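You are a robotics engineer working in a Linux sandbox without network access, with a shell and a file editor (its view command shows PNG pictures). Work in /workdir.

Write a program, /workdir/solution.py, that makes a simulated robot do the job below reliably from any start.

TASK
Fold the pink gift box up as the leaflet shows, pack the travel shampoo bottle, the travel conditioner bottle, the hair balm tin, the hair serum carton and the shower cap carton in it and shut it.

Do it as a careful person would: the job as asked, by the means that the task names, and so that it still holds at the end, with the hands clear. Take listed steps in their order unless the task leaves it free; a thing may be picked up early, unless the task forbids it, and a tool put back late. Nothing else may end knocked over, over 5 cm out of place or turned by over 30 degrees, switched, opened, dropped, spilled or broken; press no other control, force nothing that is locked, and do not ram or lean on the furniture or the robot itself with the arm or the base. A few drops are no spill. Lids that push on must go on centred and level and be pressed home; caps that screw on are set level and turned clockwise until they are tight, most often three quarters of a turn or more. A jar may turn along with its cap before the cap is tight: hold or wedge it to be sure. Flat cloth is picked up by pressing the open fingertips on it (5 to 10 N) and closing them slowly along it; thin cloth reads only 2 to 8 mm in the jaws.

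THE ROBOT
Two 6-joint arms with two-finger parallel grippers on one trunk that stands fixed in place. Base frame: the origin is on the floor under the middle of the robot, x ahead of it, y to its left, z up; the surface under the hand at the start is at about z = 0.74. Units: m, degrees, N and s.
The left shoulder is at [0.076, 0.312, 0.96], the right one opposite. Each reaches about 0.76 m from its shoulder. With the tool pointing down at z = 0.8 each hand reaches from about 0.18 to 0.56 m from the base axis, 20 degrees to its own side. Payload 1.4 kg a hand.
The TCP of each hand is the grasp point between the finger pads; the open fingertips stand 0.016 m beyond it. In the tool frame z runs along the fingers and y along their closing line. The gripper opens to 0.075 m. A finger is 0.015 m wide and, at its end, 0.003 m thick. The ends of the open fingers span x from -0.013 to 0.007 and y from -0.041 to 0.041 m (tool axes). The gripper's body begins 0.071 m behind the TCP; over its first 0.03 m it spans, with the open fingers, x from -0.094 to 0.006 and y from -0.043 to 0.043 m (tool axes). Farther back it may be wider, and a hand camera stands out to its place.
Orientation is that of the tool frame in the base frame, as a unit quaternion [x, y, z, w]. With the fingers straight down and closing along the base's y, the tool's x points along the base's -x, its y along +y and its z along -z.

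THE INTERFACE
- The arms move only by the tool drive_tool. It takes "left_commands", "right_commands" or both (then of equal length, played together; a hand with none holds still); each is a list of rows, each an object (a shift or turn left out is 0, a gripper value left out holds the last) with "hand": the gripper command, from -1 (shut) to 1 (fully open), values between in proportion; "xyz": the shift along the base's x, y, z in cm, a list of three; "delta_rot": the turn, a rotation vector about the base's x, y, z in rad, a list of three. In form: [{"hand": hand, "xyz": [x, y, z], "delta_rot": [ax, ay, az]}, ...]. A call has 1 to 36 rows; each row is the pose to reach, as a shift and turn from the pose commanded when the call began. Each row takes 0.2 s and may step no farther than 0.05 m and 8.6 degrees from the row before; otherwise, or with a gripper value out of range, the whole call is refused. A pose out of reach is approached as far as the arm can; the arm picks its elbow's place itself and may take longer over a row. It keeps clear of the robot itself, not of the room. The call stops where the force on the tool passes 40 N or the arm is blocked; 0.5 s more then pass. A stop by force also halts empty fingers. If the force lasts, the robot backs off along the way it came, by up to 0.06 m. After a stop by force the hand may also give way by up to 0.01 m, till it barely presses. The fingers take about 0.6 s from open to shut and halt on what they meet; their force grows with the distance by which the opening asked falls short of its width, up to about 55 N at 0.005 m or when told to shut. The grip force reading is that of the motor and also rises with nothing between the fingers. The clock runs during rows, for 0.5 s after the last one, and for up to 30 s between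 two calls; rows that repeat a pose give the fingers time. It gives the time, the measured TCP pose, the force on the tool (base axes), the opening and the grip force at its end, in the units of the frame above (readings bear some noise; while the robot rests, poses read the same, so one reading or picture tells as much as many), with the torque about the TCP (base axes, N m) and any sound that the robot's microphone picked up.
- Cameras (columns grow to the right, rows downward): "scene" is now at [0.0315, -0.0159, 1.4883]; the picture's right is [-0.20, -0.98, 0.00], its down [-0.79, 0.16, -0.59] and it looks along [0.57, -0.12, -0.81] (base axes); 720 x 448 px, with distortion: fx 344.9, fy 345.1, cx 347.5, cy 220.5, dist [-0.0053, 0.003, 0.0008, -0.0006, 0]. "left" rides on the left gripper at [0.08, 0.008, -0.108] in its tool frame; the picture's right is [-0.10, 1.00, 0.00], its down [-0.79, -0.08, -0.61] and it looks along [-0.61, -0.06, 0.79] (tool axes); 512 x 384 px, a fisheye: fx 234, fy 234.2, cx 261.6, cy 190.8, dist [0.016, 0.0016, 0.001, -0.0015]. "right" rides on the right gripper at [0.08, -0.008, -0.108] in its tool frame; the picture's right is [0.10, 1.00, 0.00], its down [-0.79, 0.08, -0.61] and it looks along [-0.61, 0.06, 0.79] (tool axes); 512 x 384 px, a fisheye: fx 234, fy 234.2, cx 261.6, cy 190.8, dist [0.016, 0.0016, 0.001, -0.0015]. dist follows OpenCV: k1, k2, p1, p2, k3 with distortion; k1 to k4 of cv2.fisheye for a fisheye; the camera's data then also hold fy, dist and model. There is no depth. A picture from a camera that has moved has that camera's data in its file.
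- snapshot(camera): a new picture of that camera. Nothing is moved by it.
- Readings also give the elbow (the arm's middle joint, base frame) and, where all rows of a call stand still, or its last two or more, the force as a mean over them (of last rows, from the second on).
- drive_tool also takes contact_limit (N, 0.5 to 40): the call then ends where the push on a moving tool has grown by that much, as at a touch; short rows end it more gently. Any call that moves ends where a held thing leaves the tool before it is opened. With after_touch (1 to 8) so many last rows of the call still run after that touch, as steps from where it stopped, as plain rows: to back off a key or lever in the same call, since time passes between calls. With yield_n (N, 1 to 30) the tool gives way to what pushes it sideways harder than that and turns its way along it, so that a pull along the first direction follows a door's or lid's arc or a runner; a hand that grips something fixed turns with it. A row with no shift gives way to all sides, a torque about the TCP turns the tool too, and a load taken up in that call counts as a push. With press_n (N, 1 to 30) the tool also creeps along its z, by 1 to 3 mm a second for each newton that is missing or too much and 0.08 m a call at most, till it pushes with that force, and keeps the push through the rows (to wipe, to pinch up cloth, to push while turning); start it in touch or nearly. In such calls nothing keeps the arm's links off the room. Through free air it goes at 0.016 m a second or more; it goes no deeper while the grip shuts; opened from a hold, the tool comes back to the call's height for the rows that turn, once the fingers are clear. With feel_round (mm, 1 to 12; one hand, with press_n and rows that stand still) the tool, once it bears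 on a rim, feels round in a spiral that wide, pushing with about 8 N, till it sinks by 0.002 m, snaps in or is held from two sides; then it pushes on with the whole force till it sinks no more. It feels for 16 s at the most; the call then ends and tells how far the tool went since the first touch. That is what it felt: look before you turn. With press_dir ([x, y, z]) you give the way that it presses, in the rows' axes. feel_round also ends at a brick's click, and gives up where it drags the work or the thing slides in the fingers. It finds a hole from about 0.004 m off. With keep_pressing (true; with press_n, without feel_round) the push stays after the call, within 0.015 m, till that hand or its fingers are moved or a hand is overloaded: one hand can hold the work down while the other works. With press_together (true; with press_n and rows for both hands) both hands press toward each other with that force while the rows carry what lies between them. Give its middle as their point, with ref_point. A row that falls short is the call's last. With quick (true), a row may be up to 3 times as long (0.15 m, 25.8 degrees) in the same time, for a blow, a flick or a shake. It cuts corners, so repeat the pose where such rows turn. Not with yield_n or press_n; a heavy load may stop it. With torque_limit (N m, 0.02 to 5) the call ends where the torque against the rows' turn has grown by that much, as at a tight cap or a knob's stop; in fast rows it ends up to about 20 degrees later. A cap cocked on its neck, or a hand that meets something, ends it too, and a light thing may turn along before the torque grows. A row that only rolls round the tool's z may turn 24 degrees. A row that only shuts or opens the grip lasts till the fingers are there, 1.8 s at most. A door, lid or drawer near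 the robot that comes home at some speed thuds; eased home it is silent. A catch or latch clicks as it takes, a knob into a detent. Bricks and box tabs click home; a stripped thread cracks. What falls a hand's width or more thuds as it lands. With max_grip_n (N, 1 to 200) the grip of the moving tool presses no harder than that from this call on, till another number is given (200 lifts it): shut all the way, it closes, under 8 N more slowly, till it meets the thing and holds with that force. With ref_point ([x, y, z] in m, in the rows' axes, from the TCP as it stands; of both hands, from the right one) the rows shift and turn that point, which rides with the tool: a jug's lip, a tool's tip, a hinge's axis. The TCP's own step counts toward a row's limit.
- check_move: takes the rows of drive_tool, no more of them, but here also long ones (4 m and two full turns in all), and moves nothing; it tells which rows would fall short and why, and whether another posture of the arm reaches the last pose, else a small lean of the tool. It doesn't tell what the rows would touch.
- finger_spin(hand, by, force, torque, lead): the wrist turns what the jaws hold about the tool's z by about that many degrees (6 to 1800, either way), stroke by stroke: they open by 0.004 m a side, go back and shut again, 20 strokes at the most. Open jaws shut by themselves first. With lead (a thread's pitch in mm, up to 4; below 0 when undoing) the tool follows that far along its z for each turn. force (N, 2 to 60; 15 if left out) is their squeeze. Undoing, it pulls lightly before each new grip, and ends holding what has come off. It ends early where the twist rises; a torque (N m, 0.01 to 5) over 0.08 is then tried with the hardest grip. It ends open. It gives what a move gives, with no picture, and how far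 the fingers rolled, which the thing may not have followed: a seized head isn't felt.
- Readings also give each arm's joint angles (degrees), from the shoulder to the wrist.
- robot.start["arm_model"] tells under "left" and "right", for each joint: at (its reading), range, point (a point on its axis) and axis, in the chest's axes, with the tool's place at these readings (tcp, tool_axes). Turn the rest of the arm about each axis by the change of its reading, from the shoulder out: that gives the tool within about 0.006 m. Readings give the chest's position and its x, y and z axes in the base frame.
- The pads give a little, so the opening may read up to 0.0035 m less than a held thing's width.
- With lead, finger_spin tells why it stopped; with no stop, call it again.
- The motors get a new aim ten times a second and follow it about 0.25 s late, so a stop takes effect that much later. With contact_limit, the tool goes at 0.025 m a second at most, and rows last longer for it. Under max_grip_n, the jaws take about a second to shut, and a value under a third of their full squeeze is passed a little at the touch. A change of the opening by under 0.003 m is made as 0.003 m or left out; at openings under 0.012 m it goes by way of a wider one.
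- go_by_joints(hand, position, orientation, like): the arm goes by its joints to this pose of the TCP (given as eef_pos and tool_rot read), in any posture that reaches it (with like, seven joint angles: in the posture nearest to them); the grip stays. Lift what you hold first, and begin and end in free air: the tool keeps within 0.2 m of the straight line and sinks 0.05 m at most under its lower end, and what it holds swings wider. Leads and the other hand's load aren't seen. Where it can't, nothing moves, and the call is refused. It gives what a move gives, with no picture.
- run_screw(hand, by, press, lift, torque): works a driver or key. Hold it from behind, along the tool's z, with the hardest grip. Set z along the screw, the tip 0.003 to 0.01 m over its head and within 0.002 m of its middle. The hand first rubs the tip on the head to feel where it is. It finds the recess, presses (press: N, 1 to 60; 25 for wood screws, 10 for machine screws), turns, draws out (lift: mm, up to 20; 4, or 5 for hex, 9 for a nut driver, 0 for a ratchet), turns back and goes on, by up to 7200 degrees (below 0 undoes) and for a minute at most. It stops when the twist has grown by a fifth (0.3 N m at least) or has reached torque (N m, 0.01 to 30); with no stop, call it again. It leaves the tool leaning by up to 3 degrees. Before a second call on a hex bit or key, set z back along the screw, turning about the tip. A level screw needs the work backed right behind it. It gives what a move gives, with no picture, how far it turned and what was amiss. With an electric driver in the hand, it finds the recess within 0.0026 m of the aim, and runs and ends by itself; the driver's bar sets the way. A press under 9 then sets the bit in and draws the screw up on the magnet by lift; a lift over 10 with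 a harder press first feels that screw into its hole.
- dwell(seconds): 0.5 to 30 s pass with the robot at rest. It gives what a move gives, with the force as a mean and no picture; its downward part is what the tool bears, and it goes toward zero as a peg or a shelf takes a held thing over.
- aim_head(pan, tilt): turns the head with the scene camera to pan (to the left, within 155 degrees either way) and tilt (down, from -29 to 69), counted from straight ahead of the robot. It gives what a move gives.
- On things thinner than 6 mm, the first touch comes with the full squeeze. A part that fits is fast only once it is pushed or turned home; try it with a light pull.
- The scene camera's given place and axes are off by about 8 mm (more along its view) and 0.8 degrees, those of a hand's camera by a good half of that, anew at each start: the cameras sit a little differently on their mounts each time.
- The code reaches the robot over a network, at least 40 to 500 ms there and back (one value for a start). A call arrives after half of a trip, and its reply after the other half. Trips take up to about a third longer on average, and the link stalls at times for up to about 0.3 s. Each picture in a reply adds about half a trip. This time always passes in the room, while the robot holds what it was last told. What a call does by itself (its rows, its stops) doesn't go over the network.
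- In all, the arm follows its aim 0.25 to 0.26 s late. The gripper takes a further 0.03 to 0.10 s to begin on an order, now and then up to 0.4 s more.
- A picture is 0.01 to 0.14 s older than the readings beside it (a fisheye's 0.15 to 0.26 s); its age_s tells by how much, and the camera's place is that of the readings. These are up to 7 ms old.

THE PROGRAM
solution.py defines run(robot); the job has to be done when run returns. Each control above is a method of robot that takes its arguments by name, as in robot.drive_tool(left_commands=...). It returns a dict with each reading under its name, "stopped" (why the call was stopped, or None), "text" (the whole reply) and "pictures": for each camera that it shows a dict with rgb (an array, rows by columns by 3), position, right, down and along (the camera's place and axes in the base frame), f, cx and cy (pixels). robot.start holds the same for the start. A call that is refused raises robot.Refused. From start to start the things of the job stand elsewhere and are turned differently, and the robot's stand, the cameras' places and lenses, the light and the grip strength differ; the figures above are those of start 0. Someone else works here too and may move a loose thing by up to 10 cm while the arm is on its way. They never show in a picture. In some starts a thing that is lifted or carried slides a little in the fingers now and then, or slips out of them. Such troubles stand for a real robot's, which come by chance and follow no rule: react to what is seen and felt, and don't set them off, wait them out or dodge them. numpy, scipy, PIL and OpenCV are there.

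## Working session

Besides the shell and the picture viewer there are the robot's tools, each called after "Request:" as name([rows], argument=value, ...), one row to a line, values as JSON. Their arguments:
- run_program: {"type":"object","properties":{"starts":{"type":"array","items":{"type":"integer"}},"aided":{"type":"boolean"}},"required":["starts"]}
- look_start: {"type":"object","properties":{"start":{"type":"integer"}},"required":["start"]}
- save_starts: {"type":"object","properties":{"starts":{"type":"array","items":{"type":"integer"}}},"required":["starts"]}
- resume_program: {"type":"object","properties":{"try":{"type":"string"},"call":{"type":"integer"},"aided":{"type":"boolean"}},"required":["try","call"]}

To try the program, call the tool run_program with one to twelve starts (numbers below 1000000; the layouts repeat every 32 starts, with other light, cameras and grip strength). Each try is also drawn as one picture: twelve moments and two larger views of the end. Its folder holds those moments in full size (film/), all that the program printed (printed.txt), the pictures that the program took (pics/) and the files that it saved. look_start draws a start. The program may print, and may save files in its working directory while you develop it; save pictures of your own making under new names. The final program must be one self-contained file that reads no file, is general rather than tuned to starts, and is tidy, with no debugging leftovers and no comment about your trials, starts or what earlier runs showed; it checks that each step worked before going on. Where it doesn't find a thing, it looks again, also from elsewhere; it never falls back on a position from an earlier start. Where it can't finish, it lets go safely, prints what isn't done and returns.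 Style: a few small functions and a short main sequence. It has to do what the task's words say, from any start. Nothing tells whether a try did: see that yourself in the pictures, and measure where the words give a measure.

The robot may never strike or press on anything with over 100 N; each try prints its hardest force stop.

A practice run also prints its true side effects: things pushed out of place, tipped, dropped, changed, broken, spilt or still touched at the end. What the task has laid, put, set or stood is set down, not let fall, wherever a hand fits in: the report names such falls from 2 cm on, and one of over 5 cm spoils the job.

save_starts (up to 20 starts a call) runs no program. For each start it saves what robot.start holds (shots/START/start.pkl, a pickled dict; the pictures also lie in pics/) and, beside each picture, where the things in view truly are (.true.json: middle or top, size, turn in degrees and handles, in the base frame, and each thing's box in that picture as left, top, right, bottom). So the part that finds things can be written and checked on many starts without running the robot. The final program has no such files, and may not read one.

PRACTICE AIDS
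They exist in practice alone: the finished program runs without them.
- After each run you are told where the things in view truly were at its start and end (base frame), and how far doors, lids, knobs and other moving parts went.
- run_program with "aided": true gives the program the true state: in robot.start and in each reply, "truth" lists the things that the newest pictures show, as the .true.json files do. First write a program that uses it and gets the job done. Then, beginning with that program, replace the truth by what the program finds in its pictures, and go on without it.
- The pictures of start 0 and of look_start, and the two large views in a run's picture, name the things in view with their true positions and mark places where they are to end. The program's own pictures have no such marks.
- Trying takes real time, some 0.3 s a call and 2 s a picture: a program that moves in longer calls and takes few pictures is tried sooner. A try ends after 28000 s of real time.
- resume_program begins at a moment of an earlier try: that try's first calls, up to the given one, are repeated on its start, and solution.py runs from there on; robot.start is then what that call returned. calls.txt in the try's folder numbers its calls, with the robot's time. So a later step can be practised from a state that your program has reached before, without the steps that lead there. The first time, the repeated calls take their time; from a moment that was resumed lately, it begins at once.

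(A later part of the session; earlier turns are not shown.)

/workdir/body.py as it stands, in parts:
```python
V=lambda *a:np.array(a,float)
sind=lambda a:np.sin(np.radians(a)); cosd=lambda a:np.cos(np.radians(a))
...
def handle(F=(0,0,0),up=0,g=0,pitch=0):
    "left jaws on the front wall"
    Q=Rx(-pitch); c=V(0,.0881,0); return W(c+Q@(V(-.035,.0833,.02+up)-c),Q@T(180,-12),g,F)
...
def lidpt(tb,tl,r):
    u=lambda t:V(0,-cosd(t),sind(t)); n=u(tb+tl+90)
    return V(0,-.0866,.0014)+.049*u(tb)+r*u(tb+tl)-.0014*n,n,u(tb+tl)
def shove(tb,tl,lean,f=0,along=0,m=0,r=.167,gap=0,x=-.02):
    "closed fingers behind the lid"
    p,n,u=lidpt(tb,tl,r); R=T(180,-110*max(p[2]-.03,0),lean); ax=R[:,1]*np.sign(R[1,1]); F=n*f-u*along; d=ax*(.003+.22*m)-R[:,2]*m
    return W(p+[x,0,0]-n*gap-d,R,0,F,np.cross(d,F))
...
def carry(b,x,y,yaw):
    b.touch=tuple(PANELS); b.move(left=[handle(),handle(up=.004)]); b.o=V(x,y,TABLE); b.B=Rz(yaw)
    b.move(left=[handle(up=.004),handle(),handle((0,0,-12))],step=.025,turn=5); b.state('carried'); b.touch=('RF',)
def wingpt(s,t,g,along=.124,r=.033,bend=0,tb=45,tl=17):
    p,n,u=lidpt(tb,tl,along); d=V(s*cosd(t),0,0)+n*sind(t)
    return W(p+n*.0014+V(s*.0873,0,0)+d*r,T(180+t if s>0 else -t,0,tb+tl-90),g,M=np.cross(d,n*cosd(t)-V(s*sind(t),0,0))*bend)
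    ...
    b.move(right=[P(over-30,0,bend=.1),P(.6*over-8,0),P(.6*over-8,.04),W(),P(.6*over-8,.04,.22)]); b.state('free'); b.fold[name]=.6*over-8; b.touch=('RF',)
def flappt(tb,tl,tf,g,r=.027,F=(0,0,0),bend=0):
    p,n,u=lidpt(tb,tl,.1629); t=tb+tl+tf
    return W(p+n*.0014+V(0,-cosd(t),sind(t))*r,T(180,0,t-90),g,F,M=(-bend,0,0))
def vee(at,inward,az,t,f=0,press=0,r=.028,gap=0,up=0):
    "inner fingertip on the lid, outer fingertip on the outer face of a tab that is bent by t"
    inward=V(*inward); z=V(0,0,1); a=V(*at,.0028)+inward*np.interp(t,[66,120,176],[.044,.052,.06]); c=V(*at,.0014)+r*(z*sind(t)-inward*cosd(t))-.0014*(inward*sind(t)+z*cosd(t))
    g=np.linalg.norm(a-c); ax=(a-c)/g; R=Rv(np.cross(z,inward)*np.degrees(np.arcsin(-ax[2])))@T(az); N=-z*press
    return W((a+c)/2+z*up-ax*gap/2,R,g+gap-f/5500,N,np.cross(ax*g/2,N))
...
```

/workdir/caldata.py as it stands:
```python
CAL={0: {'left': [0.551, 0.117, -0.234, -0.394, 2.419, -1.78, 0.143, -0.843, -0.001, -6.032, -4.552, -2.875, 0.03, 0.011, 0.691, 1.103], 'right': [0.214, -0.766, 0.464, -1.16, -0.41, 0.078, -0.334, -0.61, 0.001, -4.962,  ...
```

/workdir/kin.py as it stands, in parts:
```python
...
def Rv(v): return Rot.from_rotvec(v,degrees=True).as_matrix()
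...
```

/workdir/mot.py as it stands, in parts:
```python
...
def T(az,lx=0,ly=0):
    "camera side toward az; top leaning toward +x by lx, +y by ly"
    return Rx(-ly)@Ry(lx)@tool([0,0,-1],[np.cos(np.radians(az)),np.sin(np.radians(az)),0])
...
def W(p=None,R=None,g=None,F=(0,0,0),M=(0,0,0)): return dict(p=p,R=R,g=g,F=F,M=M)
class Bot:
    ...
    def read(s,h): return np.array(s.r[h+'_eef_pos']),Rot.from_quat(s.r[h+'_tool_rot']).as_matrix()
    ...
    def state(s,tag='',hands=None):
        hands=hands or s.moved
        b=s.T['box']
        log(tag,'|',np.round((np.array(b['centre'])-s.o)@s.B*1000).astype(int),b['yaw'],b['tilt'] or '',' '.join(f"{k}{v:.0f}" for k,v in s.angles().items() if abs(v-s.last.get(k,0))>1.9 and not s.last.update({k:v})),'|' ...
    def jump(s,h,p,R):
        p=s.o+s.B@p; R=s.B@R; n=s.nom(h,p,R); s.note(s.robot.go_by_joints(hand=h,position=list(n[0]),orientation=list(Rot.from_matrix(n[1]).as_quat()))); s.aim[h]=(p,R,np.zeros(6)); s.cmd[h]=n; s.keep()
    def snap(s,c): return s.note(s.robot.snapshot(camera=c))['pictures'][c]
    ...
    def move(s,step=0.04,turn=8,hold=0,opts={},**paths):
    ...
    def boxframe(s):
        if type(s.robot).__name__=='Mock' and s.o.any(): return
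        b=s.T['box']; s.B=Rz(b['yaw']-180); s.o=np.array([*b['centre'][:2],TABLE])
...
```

View /workdir/tmp/a.png

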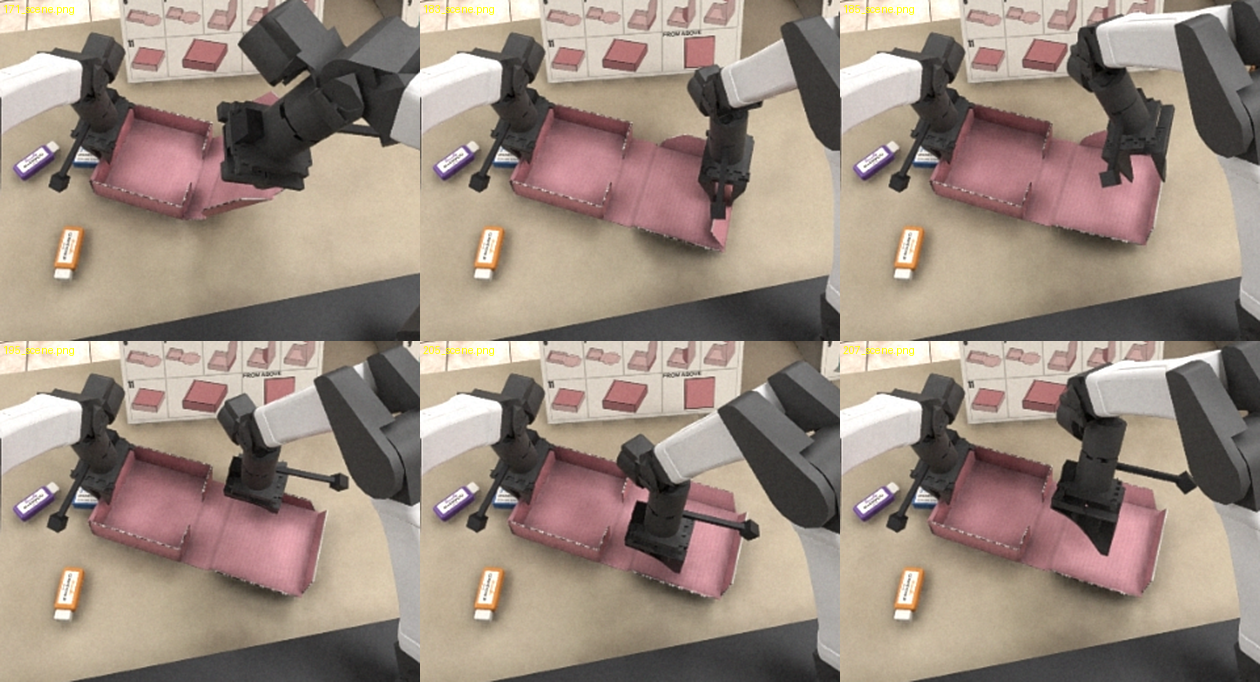

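```bash
cd /workdir; python3 - <<'E'
s=open('body.py').read()
i=s.index('def vee(')
s=s[:i]+'''def tab(at,inward,az,t,lean=None,g=0,f=0,press=0,bend=0,r=.029,up=0):
    "outer fingertip on the outer face of a tab of the flat lid that is bent by t"
    inward=V(*inward); z=V(0,0,1); axis=np.cross(z,inward); lean=t-90 if lean is None else lean; n=inward*sind(t)+z*cosd(t)
    c=V(*at,.0014+up)+r*(z*sind(t)-inward*cosd(t))-.0014*n; d=(inward*cosd(lean)-z*sind(lean))*max(g,.0028)/2; F=n*f-z*press
    return W(c+d,Rv(axis*lean)@T(az),g,F,axis*bend+np.cross(-d,F))
def crush(b,P,name):
    b.move(right=[P(t,press=5,bend=.25) for t in(115,128,140)],step=.02); b.state('leant')
    b.move(right=[P(142,48,.008,5,4),P(146,40,.016,7,5),P(155,28,.024,7,7),P(168,12,.026,6,10),P(176,5,.026,4,16)],step=.01,turn=5,hold=8); b.state('flat'); b.snap('scene')
    b.move(right=[P(160,10,.03,5,2),P(135,10,.04,3),P(110,5,.04,1),P(95,0,.04),P(90,0,.04,up=.06)],step=.012); b.state('free'); b.fold[name]=100; b.touch=('RF',)
def flap(b,x=-.035):
    b.touch=('RF','FL','LID'); Q=lambda *a,**k:(lambda w:{**w,'p':w['p']+[x,0,0]})(flappt(*a,**k))
    b.move(right=[Q(39,13,0,.075,.08),Q(39,13,0,.075)]); b.move(right=[Q(39,13,0,0),W(),W()]); b.state('pinched'); b.fold.update(BW=0,LID=0,FL=115)
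    b.move(right=[Q(30,8,30,0,bend=.1),Q(18,3,65,0,bend=.15),Q(6,0,100,0,bend=.2)],step=.025); b.state('laid')
    crush(b,lambda *a,**k:tab((x,-.2985),(0,1,0),180,*a,**k),'FL'); b.fold.update(BW=0,LID=4)
def crease_wing(b,s):
    P=lambda *a,**k:tab((s*.0873,-.22),(-s,0,0),270,*a,**k); name='LW' if s>0 else 'RW'; b.touch=('RF','LID',name); b.fold.update(BW=0,LID=0)
    o=lambda up:{**P(70,up=up),'g':.05}
    b.move(right=[o(.07),o(.002)],step=.03); b.move(right=[P(70,up=.002),W(),W(),P(90,press=4,bend=.1)]); b.state('pinched')
    crush(b,P,name)
def run(robot):
    b=Bot(robot,CAL[0]); b.snap('scene'); b.boxframe(); b.fold.update(LS=90,RS=90,LF=90,RF=90,FW=90,WT=90,IW=90,LB=90,RB=90,BW=39,LID=13,LW=66,RW=66)
    if type(robot).__name__=='Mock': w=wingpt(-1,68,0,.22); b.jump('left',handle()['p'],handle()['R']); b.jump('right',w['p'],w['R'])
    b.move(right=[W(flappt(39,13,0,0,.09)['p'],T(240,0,-35),.075)])
    flap(b); b.snap('scene'); b.move(right=[W(V(0,-.23,.1),T(270))]); crease_wing(b,1); crease_wing(b,-1); b.snap('scene'); b.state()
'''
s=s.replace("def flappt(tb,tl,tf,g,r=.027","def flappt(tb,tl,tf,g,r=.029")
open('body.py','w').write(s)
E
./mk 052 131 && ./dry .473 -.012 -28
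```

```text
state at 236.8 for 236.9
ValueError('out of reach right [ 0.4556 -0.2519  0.8387] [  6.7812  60.7331  45.0856  92.6533  78.5385 -56.8579]') [336, 332, 326, 142, 127, 111]
time 25 calls 10
```

```bash
cd /workdir && sed -i "s/o=lambda up:{\*\*P(70,up=up),'g':.05}/o=lambda up:{**P(72,-8+s*3,up=up),'g':.05}/; s/b.move(right=\[P(70,up=.002),W(),W(),P(90/b.move(right=[P(76,-8+s*3,up=.002),W(),W(),P(90/" body.py && grep -n "def crease_wing" -A5 body.py && ./mk 052 131 && ./dry .473 -.012 -28
```

```text
155:def crease_wing(b,s):
156-    P=lambda *a,**k:tab((s*.0873,-.22),(-s,0,0),270,*a,**k); name='LW' if s>0 else 'RW'; b.touch=('RF','LID',name); b.fold.update(BW=0,LID=0)
157-    o=lambda up:{**P(72,-8+s*3,up=up),'g':.05}
158-    b.move(right=[o(.07),o(.002)],step=.03); b.move(right=[P(76,-8+s*3,up=.002),W(),W(),P(90,press=4,bend=.1)]); b.state('pinched')
159-    crush(b,P,name)
160-def run(robot):
state at 236.8 for 236.9
time 52 calls 20
```

Request:
resume_program(try="052_start0", call=131, aided=true)

```text
start 0: the program ran to its end; ended at 287 s after 24 calls; force stops 0; side effects: care box front is still touched; care box inner is still touched; picture: runs/054_start0/film.png
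truly, at the start (base frame, m): pink gift box middle [0.461, -0.174, 0.741], turned 164.0 degrees; travel shampoo bottle middle [0.52, 0.21, 0.75], turned -56.0 degrees; pink gift box inside top [0.461, -0.176, 0.743], turned 164.0 degrees; travel conditioner bottle middle [0.324, 0.156, 0.75], turned 165.0 degrees; hair balm tin middle [0.475, 0.343, 0.75], turned 72.0 degrees; hair serum carton middle [0.641, 0.108, 0.75], turned 29.0 degrees; shower cap carton middle [0.51, 0.11, 0.749], turned -103.0 degrees; pink gift box right side middle [0.35, -0.141, 0.741], turned to 0.0 degrees (shut 90.0, open 0.0); pink gift box right front ear middle [0.381, -0.034, 0.741], turned to -0.0 degrees (shut 90.0, open 0.0); pink gift box right back ear middle [0.319, -0.248, 0.741], turned to 0.0 degrees (shut 90.0, open 0.0); pink gift box front wall middle [0.492, -0.067, 0.741], turned to -0.0 degrees (shut 90.0, open 0.0); pink gift box wall top middle [0.5, -0.04, 0.741], turned to -0.0 degrees (shut 90.0, open 0.0); pink gift box inner wall middle [0.508, -0.014, 0.741], turned to 0.0 degrees (shut 90.0, open 0.0); pink gift box back wall middle [0.43, -0.281, 0.741], turned to -0.0 degrees (shut 90.0, open 0.0); pink gift box right lid wing middle [0.298, -0.356, 0.741], turned to 0.0 degrees (shut 90.0, open 0.0); pink gift box left side middle [0.573, -0.207, 0.741], turned to 0.0 degrees (shut 90.0, open 0.0)
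truly, at the end (base frame, m): pink gift box middle [0.479, -0.01, 0.741], turned 154.0 degrees; travel shampoo bottle middle [0.52, 0.21, 0.75], turned -56.0 degrees; pink gift box inside top [0.478, -0.012, 0.743], turned 154.0 degrees; travel conditioner bottle middle [0.324, 0.156, 0.75], turned 165.0 degrees; hair serum carton middle [0.641, 0.108, 0.75], turned 29.0 degrees; shower cap carton middle [0.51, 0.11, 0.749], turned -103.0 degrees; pink gift box right front ear middle [0.459, 0.092, 0.766], turned to 89.6 degrees (shut 90.0, open 0.0); pink gift box wall top middle [0.515, 0.065, 0.791], turned to 80.7 degrees (shut 90.0, open 0.0); pink gift box inner wall middle [0.513, 0.062, 0.767], turned to 99.8 degrees (shut 90.0, open 0.0); pink gift box front wall middle [0.516, 0.068, 0.766], turned to 89.9 degrees (shut 90.0, open 0.0); pink gift box right lid wing middle [0.306, -0.168, 0.775], turned to 89.3 degrees (shut 90.0, open 0.0); pink gift box right side middle [0.397, 0.029, 0.766], turned to 90.9 degrees (shut 90.0, open 0.0); pink gift box lid middle [0.385, -0.205, 0.755], turned to 3.9 degrees (shut 90.0, open 0.0); pink gift box lid flap middle [0.352, -0.274, 0.786], turned to 93.8 degrees (shut 90.0, open 0.0); pink gift box left side middle [0.562, -0.05, 0.766], turned to 88.8 degrees (shut 90.0, open 0.0); pink gift box right back ear middle [0.386, -0.057, 0.766], turned to 91.2 degrees (shut 90.0, open 0.0)
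truly, parts that move: pink gift box right side turns from 90 (shut) to 0 (open) degrees: 0 at the start, 0 to 91 on the way, 90.9 at the end; pink gift box right front ear turns from 90 (shut) to 0 (open) degrees: -0 at the start, -0 to 89.6 on the way, 89.6 at the end; pink gift box right back ear turns from 90 (shut) to 0 (open) degrees: 0 at the start, 0 to 91.3 on the way, 91.2 at the end; pink gift box front wall turns from 90 (shut) to 0 (open) degrees: -0 at the start, -0 to 89.9 on the way, 89.9 at the end; pink gift box wall top turns from 90 (shut) to 0 (open) degrees: -0 at the start, -0 to 80.7 on the way, 80.7 at the end; pink gift box inner wall turns from 90 (shut) to 0 (open) degrees: 0 at the start, 0 to 99.8 on the way, 99.8 at the end; pink gift box back wall turns from 90 (shut) to 0 (open) degrees: -0 at the start, -0.1 to 39.2 on the way, -0.1 at the end; pink gift box right lid wing turns from 90 (shut) to 0 (open) degrees: 0 at the start, 0 to 160.5 on the way, 89.3 at the end
```

```bash
cd /workdir && ./show -q -n 3 -w 330 -p scene -c "(200,120,520,380)" -s=2:; cat $(ls -d runs/* | tail -1)/log.txt | tr -s ' '; wc -l $(ls -d runs/* | tail -1)/calls.txt
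```

```text
5 pics
pinched | [0 0 1] 152.0 RW66 | r[1 2 4] a1 F[ 0 1 -1] o2
laid | [0 0 1] 152.0 LID9 FL96 | r[1 0 5] a0 F[ 2 1 -2] o2
leant | [0 0 2] 152.0 LID0 FL139 | r[1 2 1] a1 F[ 2 2 -4] o2
flat | [0 0 2] 152.0 FL168 | r[ 2 -10 0] a2 F[ -1 3 -18] o26
free | [0 0 2] 152.0 LID3 FL94 | r[0 1 2] a0 F[0 0 1] o40
pinched | [1 0 2] 153.0 LB90 BW-0 LID1 LW89 | r[4 2 0] a1 F[ 0 3 -6] o2
leant | [1 0 2] 152.0 LW139 | r[2 0 1] a2 F[-1 2 -4] o2
flat | [0 0 2] 152.0 LW172 | r[ 6 -1 -1] a1 F[ -1 0 -16] o26
free | [-1 0 1] 151.0 LID4 LW94 | r[0 0 0] a1 F[0 1 0] o40
pinched | [-1 0 1] 151.0 RW91 | r[-3 -1 3] a1 F[ 2 2 -2] o2
leant | [0 1 1] 152.0 RW142 | r[-3 -1 2] a2 F[ 2 4 -3] o2
flat | [1 3 2] 153.0 LID0 RW160 | r[-11 -1 0] a3 F[ 2 0 -18] o27
free | [4 5 1] 154.0 LID4 RW89 | r[0 0 1] a1 F[0 0 1] o40
 | [4 5 1] 154.0 | r[0 0 1] a1 F[0 0 1] o40
155 runs/054_start0/calls.txt
```

```bash
cd /workdir; python3 - <<'E'
s=open('body.py').read()
i=s.index('def run(')
s=s[:i]+'''def shut(b,m=.03):
    b.touch=('FL','LID','BW','RF')
    b.move(left=[handle(),handle(pitch=8,up=.002)],right=[W(V(-.02,-.33,.1),T(180,0,-35)),W(V(-.02,-.33,.012))]); b.state('pitched')
    edge=lambda tb,tl,*a:shove(tb,tl,-35,*a,m=m,r=.164)
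    b.move(right=[edge(8,4,0,1),edge(8,4,0,2)],step=.012); b.state('push')
    b.move(left=[handle(),handle((0,-1,-12))],right=[edge(8,4,.5,2)]); b.state('level')
    b.move(right=[edge(25,15,.7,2),edge(42,28,.8,1.5)],step=.025); b.state('edge')
    b.move(right=[shove(55,40,-30,1,.5,r=.14),shove(66,48,-25,1,r=.14)],step=.025); b.state('face'); b.snap('scene')
    b.move(left=[handle(),handle(g=.03),W(),handle(up=.045,g=.03),W(V(-.035,.14,.065),T(180,-12,25)),W(V(-.01,.11,.03),T(180,-12,30),0),W(V(-.01,.094,.02))]); b.state('backstop')
    for tb,tl,lean in((76,56,-22),(84,63,-20),(88,68,-18),(89,73,-16),(90,78,-15),(90,83,-15),(90,88,-15)):
        b.move(right=[shove(tb,tl,lean,1.2,r=.135)],step=.015); b.snap('scene'); b.state(f'{tb} {tl}')
    b.move(right=[shove(90,90,-15,12,r=.135)],hold=10); b.snap('scene'); b.state('pressed')
    b.move(right=[shove(90,90,-15,r=.135),shove(90,80,-15,r=.135),shove(90,60,-15,r=.135)],step=.01,hold=10); b.snap('scene'); b.snap('left'); b.state('off')
def run(robot):
    b=Bot(robot,CAL[0]); b.snap('scene'); b.boxframe(); b.fold.update(LS=90,RS=90,LF=90,RF=90,FW=90,WT=90,IW=90,LB=90,RB=90,BW=0,LID=4,LW=94,RW=94,FL=94)
    if type(robot).__name__=='Mock': b.jump('left',handle()['p'],handle()['R']); b.jump('right',V(-.07,-.22,.09),T(270))
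    b.move(right=[W(V(0,-.25,.12),T(220,0,-20))])
    carry(b,.39,-.04,-12); b.snap('scene'); b.boxframe(); shut(b)
'''
open('body.py','w').write(s)
E
./mk 054 155 && ./dry .479 -.01 -26
```

```text
state at 287.0 for 287.1
6 line [330, 143] {'r blade/table': 0}
6 drive line [330, 143] gap 214 wrist/finger joint 30 platform -12
7 drive line [332, 143] gap 340 body/finger joint 50 platform -10
8 drive line [333, 143] gap 319 body/finger joint 50 platform -5
9 drive line [334, 143] gap 191 wrist/finger joint 41 platform -6
time 36 calls 20
```

```bash
cd /workdir && sed -i 's/carry(b,.39,-.04,-12)/carry(b,.40,-.04,-6)/' body.py && ./mk 054 155 && ./dry .479 -.01 -26
```

```text
state at 287.0 for 287.1
6 line [330, 143] {'r blade/table': 0}
time 35 calls 20
```

Request:
resume_program(try="054_start0", call=155, aided=true)

```text
start 0: the program ran to its end; ended at 322 s after 31 calls; force stops 0; side effects: care box lid is still touched; care box right back ear is still touched; picture: runs/055_start0/film.png
truly, at the start (base frame, m): pink gift box middle [0.461, -0.174, 0.741], turned 164.0 degrees; travel shampoo bottle middle [0.52, 0.21, 0.75], turned -56.0 degrees; pink gift box inside top [0.461, -0.176, 0.743], turned 164.0 degrees; travel conditioner bottle middle [0.324, 0.156, 0.75], turned 165.0 degrees; hair balm tin middle [0.475, 0.343, 0.75], turned 72.0 degrees; hair serum carton middle [0.641, 0.108, 0.75], turned 29.0 degrees; shower cap carton middle [0.51, 0.11, 0.749], turned -103.0 degrees; pink gift box right side middle [0.35, -0.141, 0.741], turned to 0.0 degrees (shut 90.0, open 0.0); pink gift box right front ear middle [0.381, -0.034, 0.741], turned to -0.0 degrees (shut 90.0, open 0.0); pink gift box right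 back ear middle [0.319, -0.248, 0.741], turned to 0.0 degrees (shut 90.0, open 0.0); pink gift box front wall middle [0.492, -0.067, 0.741], turned to -0.0 degrees (shut 90.0, open 0.0); pink gift box wall top middle [0.5, -0.04, 0.741], turned to -0.0 degrees (shut 90.0, open 0.0); pink gift box inner wall middle [0.508, -0.014, 0.741], turned to 0.0 degrees (shut 90.0, open 0.0); pink gift box back wall middle [0.43, -0.281, 0.741], turned to -0.0 degrees (shut 90.0, open 0.0); pink gift box right lid wing middle [0.298, -0.356, 0.741], turned to 0.0 degrees (shut 90.0, open 0.0); pink gift box left side middle [0.573, -0.207, 0.741], turned to 0.0 degrees (shut 90.0, open 0.0)
truly, at the end (base frame, m): pink gift box middle [0.451, 0.129, 0.744], turned 164.0 degrees; travel shampoo bottle middle [0.535, 0.272, 0.75], turned 6.0 degrees; pink gift box inside top [0.451, 0.127, 0.746], turned 164.0 degrees; travel conditioner bottle middle [0.325, 0.184, 0.75], turned -149.0 degrees; hair balm tin middle [0.475, 0.343, 0.75], turned 72.0 degrees; hair serum carton middle [0.641, 0.108, 0.75], turned 29.0 degrees; pink gift box right back ear middle [0.367, 0.067, 0.771], turned to 88.4 degrees (shut 90.0, open 0.0); pink gift box back wall middle [0.424, 0.036, 0.769], turned to 64.1 degrees (shut 90.0, open 0.0); pink gift box lid middle [0.418, 0.014, 0.872], turned to 15.1 degrees (shut 90.0, open 0.0); pink gift box right lid wing middle [0.339, 0.056, 0.878], turned to 89.2 degrees (shut 90.0, open 0.0); pink gift box lid flap middle [0.42, 0.021, 0.954], turned to 93.9 degrees (shut 90.0, open 0.0); pink gift box right side middle [0.364, 0.155, 0.769], turned to 90.8 degrees (shut 90.0, open 0.0); pink gift box left lid wing middle [0.505, 0.007, 0.878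], turned to 94.3 degrees (shut 90.0, open 0.0); pink gift box left side middle [0.54, 0.104, 0.769], turned to 88.8 degrees (shut 90.0, open 0.0); pink gift box inner wall middle [0.474, 0.206, 0.768], turned to 98.9 degrees (shut 90.0, open 0.0); pink gift box wall top middle [0.475, 0.21, 0.791], turned to 80.2 degrees (shut 90.0, open 0.0)
truly, parts that move: pink gift box right side turns from 90 (shut) to 0 (open) degrees: 0 at the start, 0 to 91 on the way, 90.8 at the end; pink gift box right front ear turns from 90 (shut) to 0 (open) degrees: -0 at the start, -0 to 89.6 on the way, 89.6 at the end; pink gift box right back ear turns from 90 (shut) to 0 (open) degrees: 0 at the start, 0 to 91.3 on the way, 88.4 at the end; pink gift box front wall turns from 90 (shut) to 0 (open) degrees: -0 at the start, -0 to 90 on the way, 89.5 at the end; pink gift box wall top turns from 90 (shut) to 0 (open) degrees: -0 at the start, -0 to 80.7 on the way, 80.2 at the end; pink gift box inner wall turns from 90 (shut) to 0 (open) degrees: 0 at the start, 0 to 99.9 on the way, 98.9 at the end; pink gift box back wall turns from 90 (shut) to 0 (open) degrees: -0 at the start, -0.1 to 83.5 on the way, 64.1 at the end; pink gift box right lid wing turns from 90 (shut) to 0 (open) degrees: 0 at the start, 0 to 160.5 on the way, 89.2 at the end
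```

```bash
cd /workdir && ./show -n 4 -w 300 -p scene -c "(220,100,480,340)" -s=2:
```

```text
carried | [3 1 2] 174.0 LID4 RW89 | l[5 0 4] a1 F[ -4 0 -12] o9
pitched | [ 1 0 12] 174.0 7 | l[ 4 -2 3] a2 F[-2 1 1] o9 r[3 0 4] a0 F[ 2 0 -1] o40
push | [ 1 0 12] 174.0 7 | r[-1 5 3] a2 F[-2 0 1] o0
level | [1 0 1] 174.0 | l[ 3 -1 4] a1 F[ -1 -1 -12] o9 r[-2 7 4] a2 F[0 0 0] o0
edge | [1 0 2] 174.0 LID16 | r[-2 0 -2] a1 F[-2 1 0] o0
face | [1 0 2] 174.0 LID22 | r[1 2 4] a0 F[1 2 0] o0
backstop | [15 96 4] 166.0 2 BW58 LID14 | l[-1 -2 4] a1 F[ 1 -1 -2] o0
76 56 | [ 16 101 1] 165.0 LID17 | r[1 1 2] a0 F[-1 0 -1] o0
84 63 | [ 17 111 1] 164.0 BW74 | r[ 1 -1 2] a0 F[ 0 1 -1] o0
88 68 | [ 20 120 1] 163.0 BW77 LID20 | r[ 1 -1 3] a0 F[ 1 3 -1] o0
89 73 | [ 25 124 1] 160.0 BW80 | r[ 6 4 13] a2 F[ 3 2 -4] o0
90 78 | [ 29 130 1] 159.0 BW83 | r[3 1 3] a0 F[0 1 0] o0
90 83 | [ 29 137 1] 160.0 | r[ 0 -2 1] a1 F[ 1 2 -1] o0
90 88 | [ 31 169 2] 164.0 RB89 BW73 LID17 | r[-1 -4 0] a1 F[0 0 0] o0
pressed | [ 31 170 2] 164.0 BW68 LID22 | r[ 4 -13 -10] a4 F[ 1 2 -2] o0
off | [ 30 172 4] 164.0 2 BW64 LID15 | r[0 0 0] a1 F[-1 0 0] o0

11 pics
```

View /workdir/tmp/a.png

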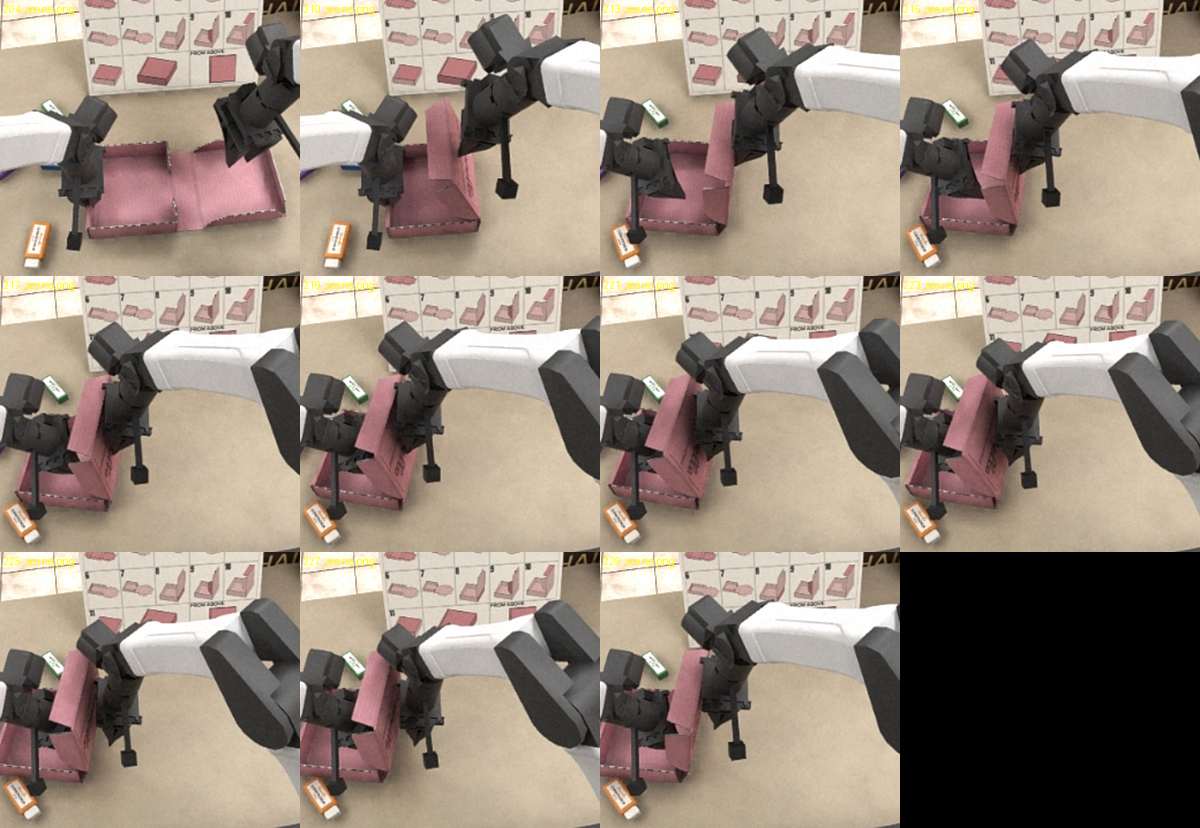

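```bash
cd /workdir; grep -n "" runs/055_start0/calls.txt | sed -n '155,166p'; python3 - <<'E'
s=open('body.py').read()
i=s.index('def shut(')
s=s[:i]+'''def straddle(tb,tl,lean,g,F=(0,0),m=.025,x=.01,gap=0):
    "rear fingertip on the lid's outer face, or its pad under the lid's end; front finger over the flap"
    c,n,u=lidpt(tb,tl,.1643); R=T(180,-110*max(c[2]-.03,0)-8*(tb+tl>100),lean); ax=R[:,1]*np.sign(R[1,1]); F=V(0,*F)
    tip=c-u*m if tb+tl>90+lean else c+R[:,2]*m
    return W(tip+[x,0,0]+ax*g/2-n*gap,R,g,F,np.cross(-ax*g/2,F))
def shut(b):
    b.touch=('FL','LID','BW','RF'); S=straddle; w=S(8,4,-42,.075)
    b.move(left=[handle(),handle(pitch=8,up=.002)],right=[{**w,'p':w['p']+d} for d in([0,-.045,.08],[0,-.045,0],[0,-.02,-.005])]); b.state('pitched')
    b.move(right=[S(8,4,-42,.075,(1,0))],step=.012); b.state('push')
    b.move(left=[handle(),handle((0,-1,-12))],right=[S(8,4,-42,.075,(1.5,.5))]); b.state('level')
    b.move(right=[S(30,10,-42,.075,(1.5,.5)),S(55,16,-42,.075,(1.2,.3)),S(72,20,-36,.06,(1,0))],step=.025); b.state('edge')
    b.move(right=[S(88,24,-26,.044,(1.2,0)),S(90,33,-20,.034,(1,-1.5))],step=.015); b.state('face'); b.snap('scene')
    b.move(left=[handle(),handle(g=.03),W(),handle(up=.04,g=.03),W(V(-.035,.135,.06),T(180,-12,25)),W(V(-.02,.11,.03),T(180,-12,35),0),W(V(-.02,.096,.02))]); b.state('backstop')
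    for tl,lean,g in((45,-14,.034),(58,-10,.04),(68,-10,.05),(74,-10,.05),(80,-10,.05),(86,-10,.05)):
        b.move(right=[S(90,tl,lean,g,(.7,-1.5))],step=.015); b.snap('scene'); b.state(f'{tl}')
    b.move(right=[S(90,90,-10,.05,(0,-12))],hold=10); b.snap('scene'); b.state('pressed')
    b.move(right=[S(90,90,-10,.05),S(90,80,-10,.05),S(90,65,-10,.05)],step=.01,hold=10); b.snap('scene'); b.snap('left'); b.state('off')
def run(robot):
    b=Bot(robot,CAL[0]); b.snap('scene'); b.fold.update(LS=90,RS=90,LF=90,RF=90,FW=90,WT=90,IW=90,LB=90,RB=90,BW=0,LID=4,LW=94,RW=94,FL=94); b.boxframe()
    if type(robot).__name__=='Mock': b.jump('left',handle()['p'],handle()['R']); b.jump('right',V(-.07,-.22,.09),T(270))
    b.move(right=[W(V(0,-.25,.12),T(220,0,-20))])
    carry(b,.40,-.04,-6); b.snap('scene'); b.boxframe(); shut(b)
'''
open('body.py','w').write(s)
E
./mk 054 155 && ./dry .479 -.01 -26
```

```text
155:155 287.1 s snapshot
156:156 287.3 s snapshot
157:157 289.4 s drive_tool
158:158 290.6 s drive_tool
159:159 292.6 s drive_tool
160:160 292.7 s snapshot
161:161 294.8 s drive_tool
162:162 296.4 s drive_tool
163:163 297.7 s drive_tool
164:164 300.1 s drive_tool
165:165 302.1 s drive_tool
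166:166 302.2 s snapshot
state at 287.0 for 287.1
10 drive line [339, 143] gap 8 wrist/body joint 56 platform 39
11 drive line [340, 143] gap 1 wrist/body joint 49 platform 50
15 drive line [342, 143] gap 13 body/finger joint 44 platform 73
16 drive line [342, 143] gap 10 body/finger joint 44 platform 73
17 drive line [342, 143] gap 6 finger/finger joint 44 platform 73
18 drive line [343, 143] gap 7 finger/finger joint 42 platform 73
19 drive line [344, 143] gap 7 finger/finger joint 42 platform 73
time 34 calls 19
```

```bash
cd /workdir && sed -i 's/W(V(-.02,.11,.03),T(180,-12,35),0),W(V(-.02,.096,.02))/W(V(-.035,.115,.03),T(180,-12,42),0),W(V(-.035,.097,.015))/; s/m=.025,x=.01,gap=0/m=.025,x=.02,gap=0/' body.py && ./mk 054 155 && ./dry .479 -.01 -26
```

```text
state at 287.0 for 287.1
10 drive line [339, 143] gap 11 wrist/body joint 56 platform 39
11 drive line [340, 143] gap 3 wrist/body joint 47 platform 50
time 34 calls 19
```

Request:
resume_program(try="054_start0", call=155, aided=true)

```text
start 0: the program ran to its end; ended at 302 s after 10 calls; force stops 0; side effects: care box front is still touched; care box inner is still touched; care box lid is still touched; picture: runs/056_start0/film.png
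truly, at the start (base frame, m): pink gift box middle [0.461, -0.174, 0.741], turned 164.0 degrees; travel shampoo bottle middle [0.52, 0.21, 0.75], turned -56.0 degrees; pink gift box inside top [0.461, -0.176, 0.743], turned 164.0 degrees; travel conditioner bottle middle [0.324, 0.156, 0.75], turned 165.0 degrees; hair balm tin middle [0.475, 0.343, 0.75], turned 72.0 degrees; hair serum carton middle [0.641, 0.108, 0.75], turned 29.0 degrees; shower cap carton middle [0.51, 0.11, 0.749], turned -103.0 degrees; pink gift box right side middle [0.35, -0.141, 0.741], turned to 0.0 degrees (shut 90.0, open 0.0); pink gift box right front ear middle [0.381, -0.034, 0.741], turned to -0.0 degrees (shut 90.0, open 0.0); pink gift box right back ear middle [0.319, -0.248, 0.741], turned to 0.0 degrees (shut 90.0, open 0.0); pink gift box front wall middle [0.492, -0.067, 0.741], turned to -0.0 degrees (shut 90.0, open 0.0); pink gift box wall top middle [0.5, -0.04, 0.741], turned to -0.0 degrees (shut 90.0, open 0.0); pink gift box inner wall middle [0.508, -0.014, 0.741], turned to 0.0 degrees (shut 90.0, open 0.0); pink gift box back wall middle [0.43, -0.281, 0.741], turned to -0.0 degrees (shut 90.0, open 0.0); pink gift box right lid wing middle [0.298, -0.356, 0.741], turned to 0.0 degrees (shut 90.0, open 0.0); pink gift box left side middle [0.573, -0.207, 0.741], turned to 0.0 degrees (shut 90.0, open 0.0)
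truly, at the end (base frame, m): pink gift box middle [0.402, -0.039, 0.742], turned 174.0 degrees; travel shampoo bottle middle [0.52, 0.21, 0.75], turned -56.0 degrees; pink gift box inside top [0.402, -0.04, 0.743], turned 174.0 degrees; travel conditioner bottle middle [0.324, 0.156, 0.75], turned 165.0 degrees; hair balm tin middle [0.475, 0.343, 0.75], turned 72.0 degrees; hair serum carton middle [0.641, 0.108, 0.75], turned 29.0 degrees; shower cap carton middle [0.51, 0.11, 0.749], turned -103.0 degrees; pink gift box lid flap middle [0.403, -0.033, 0.926], turned to 93.9 degrees (shut 90.0, open 0.0); pink gift box right front ear middle [0.349, 0.051, 0.766], turned to 89.6 degrees (shut 90.0, open 0.0); pink gift box wall top middle [0.411, 0.044, 0.791], turned to 80.6 degrees (shut 90.0, open 0.0); pink gift box inner wall middle [0.41, 0.041, 0.767], turned to 99.9 degrees (shut 90.0, open 0.0); pink gift box front wall middle [0.411, 0.048, 0.766], turned to 90.0 degrees (shut 90.0, open 0.0); pink gift box lid middle [0.398, -0.087, 0.864], turned to 26.5 degrees (shut 90.0, open 0.0); pink gift box right side middle [0.312, -0.029, 0.767], turned to 90.9 degrees (shut 90.0, open 0.0); pink gift box left lid wing middle [0.484, -0.077, 0.858], turned to 94.4 degrees (shut 90.0, open 0.0); pink gift box right lid wing middle [0.313, -0.06, 0.858], turned to 89.3 degrees (shut 90.0, open 0.0)
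truly, parts that move: pink gift box right side turns from 90 (shut) to 0 (open) degrees: 0 at the start, 0 to 90.9 on the way, 90.9 at the end; pink gift box right front ear turns from 90 (shut) to 0 (open) degrees: -0 at the start, -0 to 89.7 on the way, 89.6 at the end; pink gift box right back ear turns from 90 (shut) to 0 (open) degrees: 0 at the start, 0 to 91.2 on the way, 91.2 at the end; pink gift box front wall turns from 90 (shut) to 0 (open) degrees: -0 at the start, -0 to 90.1 on the way, 90 at the end; pink gift box wall top turns from 90 (shut) to 0 (open) degrees: -0 at the start, -0 to 80.7 on the way, 80.6 at the end; pink gift box inner wall turns from 90 (shut) to 0 (open) degrees: 0 at the start, 0 to 99.9 on the way, 99.9 at the end; pink gift box back wall turns from 90 (shut) to 0 (open) degrees: -0 at the start, -0 to -0 on the way, -0 at the end; pink gift box right lid wing turns from 90 (shut) to 0 (open) degrees: 0 at the start, 0 to 89.3 on the way, 89.3 at the end
ValueError(['right hand out of reach, approached as far as the arm can: row 6 (row 6: the arm would meet the other arm; short by 0.017 m and 5.0 degrees)']) [353, 349, 339, 143, 162]
```

```bash
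cd /workdir && ./show -n 4 -w 300 -p scene -c "(220,100,480,340)" -s=3:
```

```text
carried | [2 1 1] 174.0 LID4 RW89 | l[3 1 3] a1 F[ -1 0 -12] o9
pitched | [ 0 1 12] 174.0 7 | l[ 3 -1 3] a1 F[1 0 0] o9 r[ 0 -1 0] a0 F[-1 1 0] o75
push | [ 0 1 12] 174.0 7 | r[0 4 2] a1 F[-1 1 1] o75
level | [0 0 1] 174.0 | l[ 2 -2 4] a1 F[ 1 0 -11] o9 r[0 6 4] a2 F[0 0 1] o75
edge | [0 0 2] 174.0 LID20 | r[1 1 4] a0 F[1 1 2] o60
```

View /workdir/tmp/a.png

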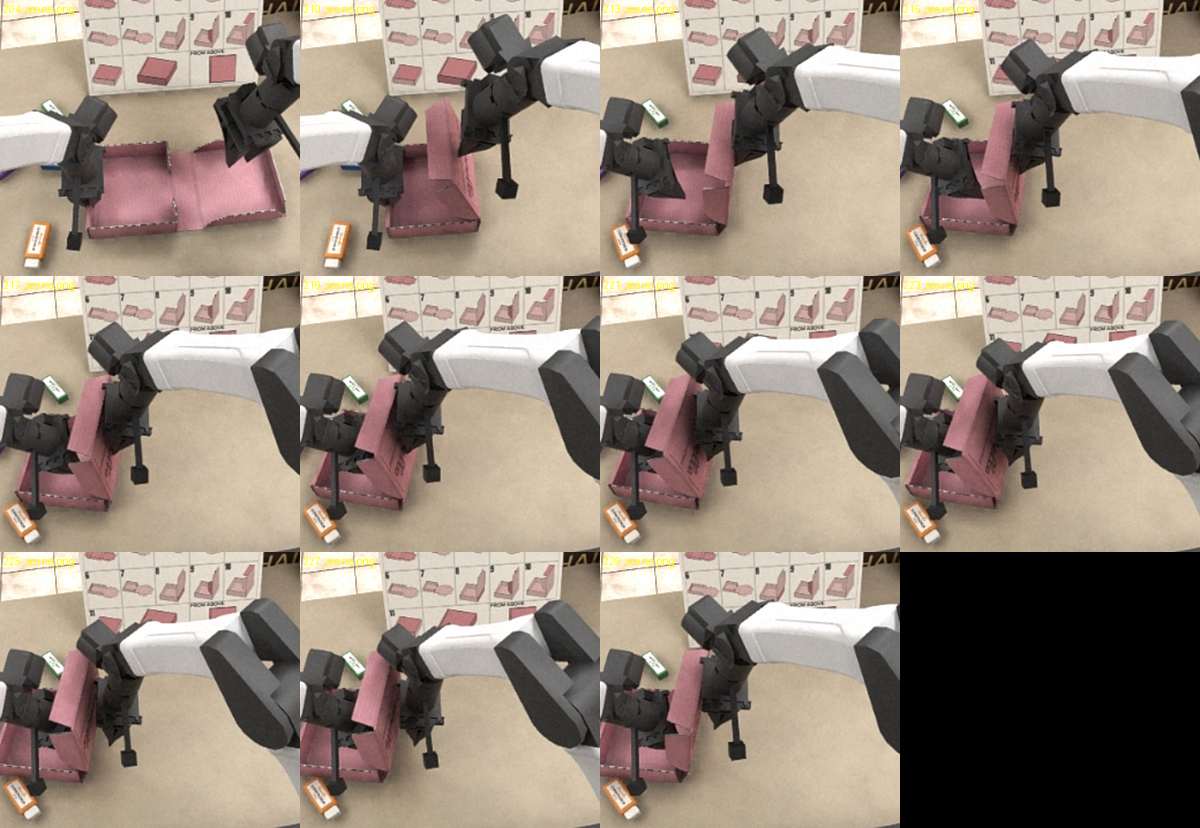

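```bash
cd /workdir && sed -i 's/^f=eval/import os; os.path.exists("tmp\/a.png") and os.remove("tmp\/a.png")\nf=eval/' show && python3 - <<'E'
s=open('body.py').read()
i=s.index("    b.move(right=[S(88,24,-26"); j=s.index("    for tl,lean,g in((45")
s=s[:i]+'''    b.move(right=[S(84,20,-32,.04,(1.2,0)),S(87,21,-30,.034,(1,-4))],step=.015); b.state('face'); b.snap('scene')
    b.move(left=[handle(),handle(g=.03),W(),handle(up=.04,g=.03),W(V(-.035,.16,.08),T(180,-12,25))]); b.state('left off'); b.snap('scene')
'''+s[j:]
s=s.replace("for tl,lean,g in((45,-14,.034),","for tl,lean,g in((32,-22,.034),(45,-14,.034),").replace("(.7,-1.5))],step=.015)","(.7,-2))],step=.015)")
open('body.py','w').write(s)
E
./mk 056 164 && ./dry .479 -.01 -26;  sed -n '156,166p' runs/056_start0/calls.txt
```

```text
state at 300.1 for 300.1
time 34 calls 20
156 287.3 s snapshot
157 289.3 s drive_tool
158 290.5 s drive_tool
159 292.6 s drive_tool
160 292.6 s snapshot
161 294.9 s drive_tool
162 295.9 s drive_tool
163 297.2 s drive_tool
164 300.1 s drive_tool
165 302.1 s drive_tool
```

```bash
cd /workdir && ./mk 054 155
```

```text
state at 287.0 for 287.1
```

Request:
resume_program(try="054_start0", call=155, aided=true)

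```text
start 0: the program ran to its end; ended at 321 s after 32 calls; force stops 0; side effects: care box lid is still touched; picture: runs/057_start0/film.png
truly, at the start (base frame, m): pink gift box middle [0.461, -0.174, 0.741], turned 164.0 degrees; travel shampoo bottle middle [0.52, 0.21, 0.75], turned -56.0 degrees; pink gift box inside top [0.461, -0.176, 0.743], turned 164.0 degrees; travel conditioner bottle middle [0.324, 0.156, 0.75], turned 165.0 degrees; hair balm tin middle [0.475, 0.343, 0.75], turned 72.0 degrees; hair serum carton middle [0.641, 0.108, 0.75], turned 29.0 degrees; shower cap carton middle [0.51, 0.11, 0.749], turned -103.0 degrees; pink gift box right side middle [0.35, -0.141, 0.741], turned to 0.0 degrees (shut 90.0, open 0.0); pink gift box right front ear middle [0.381, -0.034, 0.741], turned to -0.0 degrees (shut 90.0, open 0.0); pink gift box right back ear middle [0.319, -0.248, 0.741], turned to 0.0 degrees (shut 90.0, open 0.0); pink gift box front wall middle [0.492, -0.067, 0.741], turned to -0.0 degrees (shut 90.0, open 0.0); pink gift box wall top middle [0.5, -0.04, 0.741], turned to -0.0 degrees (shut 90.0, open 0.0); pink gift box inner wall middle [0.508, -0.014, 0.741], turned to 0.0 degrees (shut 90.0, open 0.0); pink gift box back wall middle [0.43, -0.281, 0.741], turned to -0.0 degrees (shut 90.0, open 0.0); pink gift box right lid wing middle [0.298, -0.356, 0.741], turned to 0.0 degrees (shut 90.0, open 0.0); pink gift box left side middle [0.573, -0.207, 0.741], turned to 0.0 degrees (shut 90.0, open 0.0)
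truly, at the end (base frame, m): pink gift box middle [0.411, -0.025, 0.741], turned 176.0 degrees; travel shampoo bottle middle [0.52, 0.21, 0.75], turned -56.0 degrees; pink gift box inside top [0.411, -0.027, 0.743], turned 176.0 degrees; travel conditioner bottle middle [0.324, 0.156, 0.75], turned 165.0 degrees; hair balm tin middle [0.475, 0.343, 0.75], turned 72.0 degrees; hair serum carton middle [0.641, 0.108, 0.75], turned 29.0 degrees; shower cap carton middle [0.51, 0.11, 0.749], turned -103.0 degrees; pink gift box lid flap middle [0.416, 0.039, 0.846], turned to 94.0 degrees (shut 90.0, open 0.0); pink gift box lid middle [0.41, -0.041, 0.828], turned to 65.3 degrees (shut 90.0, open 0.0); pink gift box wall top middle [0.418, 0.058, 0.791], turned to 83.7 degrees (shut 90.0, open 0.0); pink gift box right front ear middle [0.356, 0.062, 0.766], turned to 89.6 degrees (shut 90.0, open 0.0); pink gift box front wall middle [0.418, 0.061, 0.766], turned to 89.4 degrees (shut 90.0, open 0.0); pink gift box inner wall middle [0.417, 0.054, 0.767], turned to 95.4 degrees (shut 90.0, open 0.0); pink gift box right lid wing middle [0.324, -0.024, 0.812], turned to 89.2 degrees (shut 90.0, open 0.0); pink gift box left side middle [0.503, -0.032, 0.766], turned to 88.8 degrees (shut 90.0, open 0.0); pink gift box right side middle [0.32, -0.019, 0.766], turned to 90.9 degrees (shut 90.0, open 0.0)
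truly, parts that move: pink gift box right side turns from 90 (shut) to 0 (open) degrees: 0 at the start, 0 to 90.9 on the way, 90.9 at the end; pink gift box right front ear turns from 90 (shut) to 0 (open) degrees: -0 at the start, -0 to 89.7 on the way, 89.6 at the end; pink gift box right back ear turns from 90 (shut) to 0 (open) degrees: 0 at the start, 0 to 91.2 on the way, 91.2 at the end; pink gift box front wall turns from 90 (shut) to 0 (open) degrees: -0 at the start, -0 to 90.2 on the way, 89.4 at the end; pink gift box wall top turns from 90 (shut) to 0 (open) degrees: -0 at the start, -0 to 83.7 on the way, 83.7 at the end; pink gift box inner wall turns from 90 (shut) to 0 (open) degrees: 0 at the start, 0 to 99.9 on the way, 95.4 at the end; pink gift box back wall turns from 90 (shut) to 0 (open) degrees: -0 at the start, -0 to 90.5 on the way, 90.5 at the end; pink gift box right lid wing turns from 90 (shut) to 0 (open) degrees: 0 at the start, 0 to 89.3 on the way, 89.2 at the end
```

```bash
cd /workdir && ./show -n 4 -w 300 -p scene -c "(220,100,480,340)" -s=2:
```

```text
carried | [4 0 1] 174.0 LID4 RW89 | l[5 0 4] a1 F[ -3 0 -14] o9
pitched | [ 0 0 12] 174.0 7 | l[ 3 -1 3] a1 F[0 1 0] o9 r[ 1 -1 1] a0 F[-1 1 0] o75
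push | [ 0 0 12] 174.0 7 | r[0 4 2] a1 F[-1 0 0] o75
level | [1 1 1] 174.0 | l[ 2 -1 4] a1 F[ -1 -1 -12] o9 r[-1 7 4] a2 F[ 0 0 -1] o75
edge | [1 1 2] 174.0 LID20 | r[0 1 4] a1 F[1 1 1] o60
face | [1 1 1] 174.0 LID26 FL106 | r[-4 -3 -4] a1 F[ 0 0 -2] o34
left off | [1 1 1] 174.0 BW83 | l[ 0 -3 0] a1 F[-2 0 1] o30
32 | [2 6 1] 175.0 BW90 LID29 | r[-2 -1 -1] a1 F[2 1 0] o34
45 | [2 7 1] 175.0 LID43 FL102 | r[-2 0 0] a1 F[3 3 0] o34
58 | [2 8 1] 175.0 LID56 FL94 | r[-2 -1 -1] a1 F[ 1 2 -1] o40
68 | [ 4 10 1] 175.0 LID66 | r[-1 -2 -1] a1 F[3 2 0] o50
74 | [ 4 11 1] 175.0 LID73 | r[ 0 -2 -1] a0 F[ 1 1 -1] o50
80 | [ 5 15 1] 176.0 LID75 | r[1 1 8] a0 F[ 2 2 -2] o50
86 | [ 5 15 1] 176.0 | r[ 0 -1 21] a1 F[ 3 5 -8] o50
pressed | [ 5 15 1] 176.0 WT84 IW96 | r[ 0 -3 29] a1 F[ 2 2 -20] o50
off | [ 5 16 1] 176.0 LID65 | r[ 2 -2 0] a0 F[-1 0 -1] o50

12 pics
```

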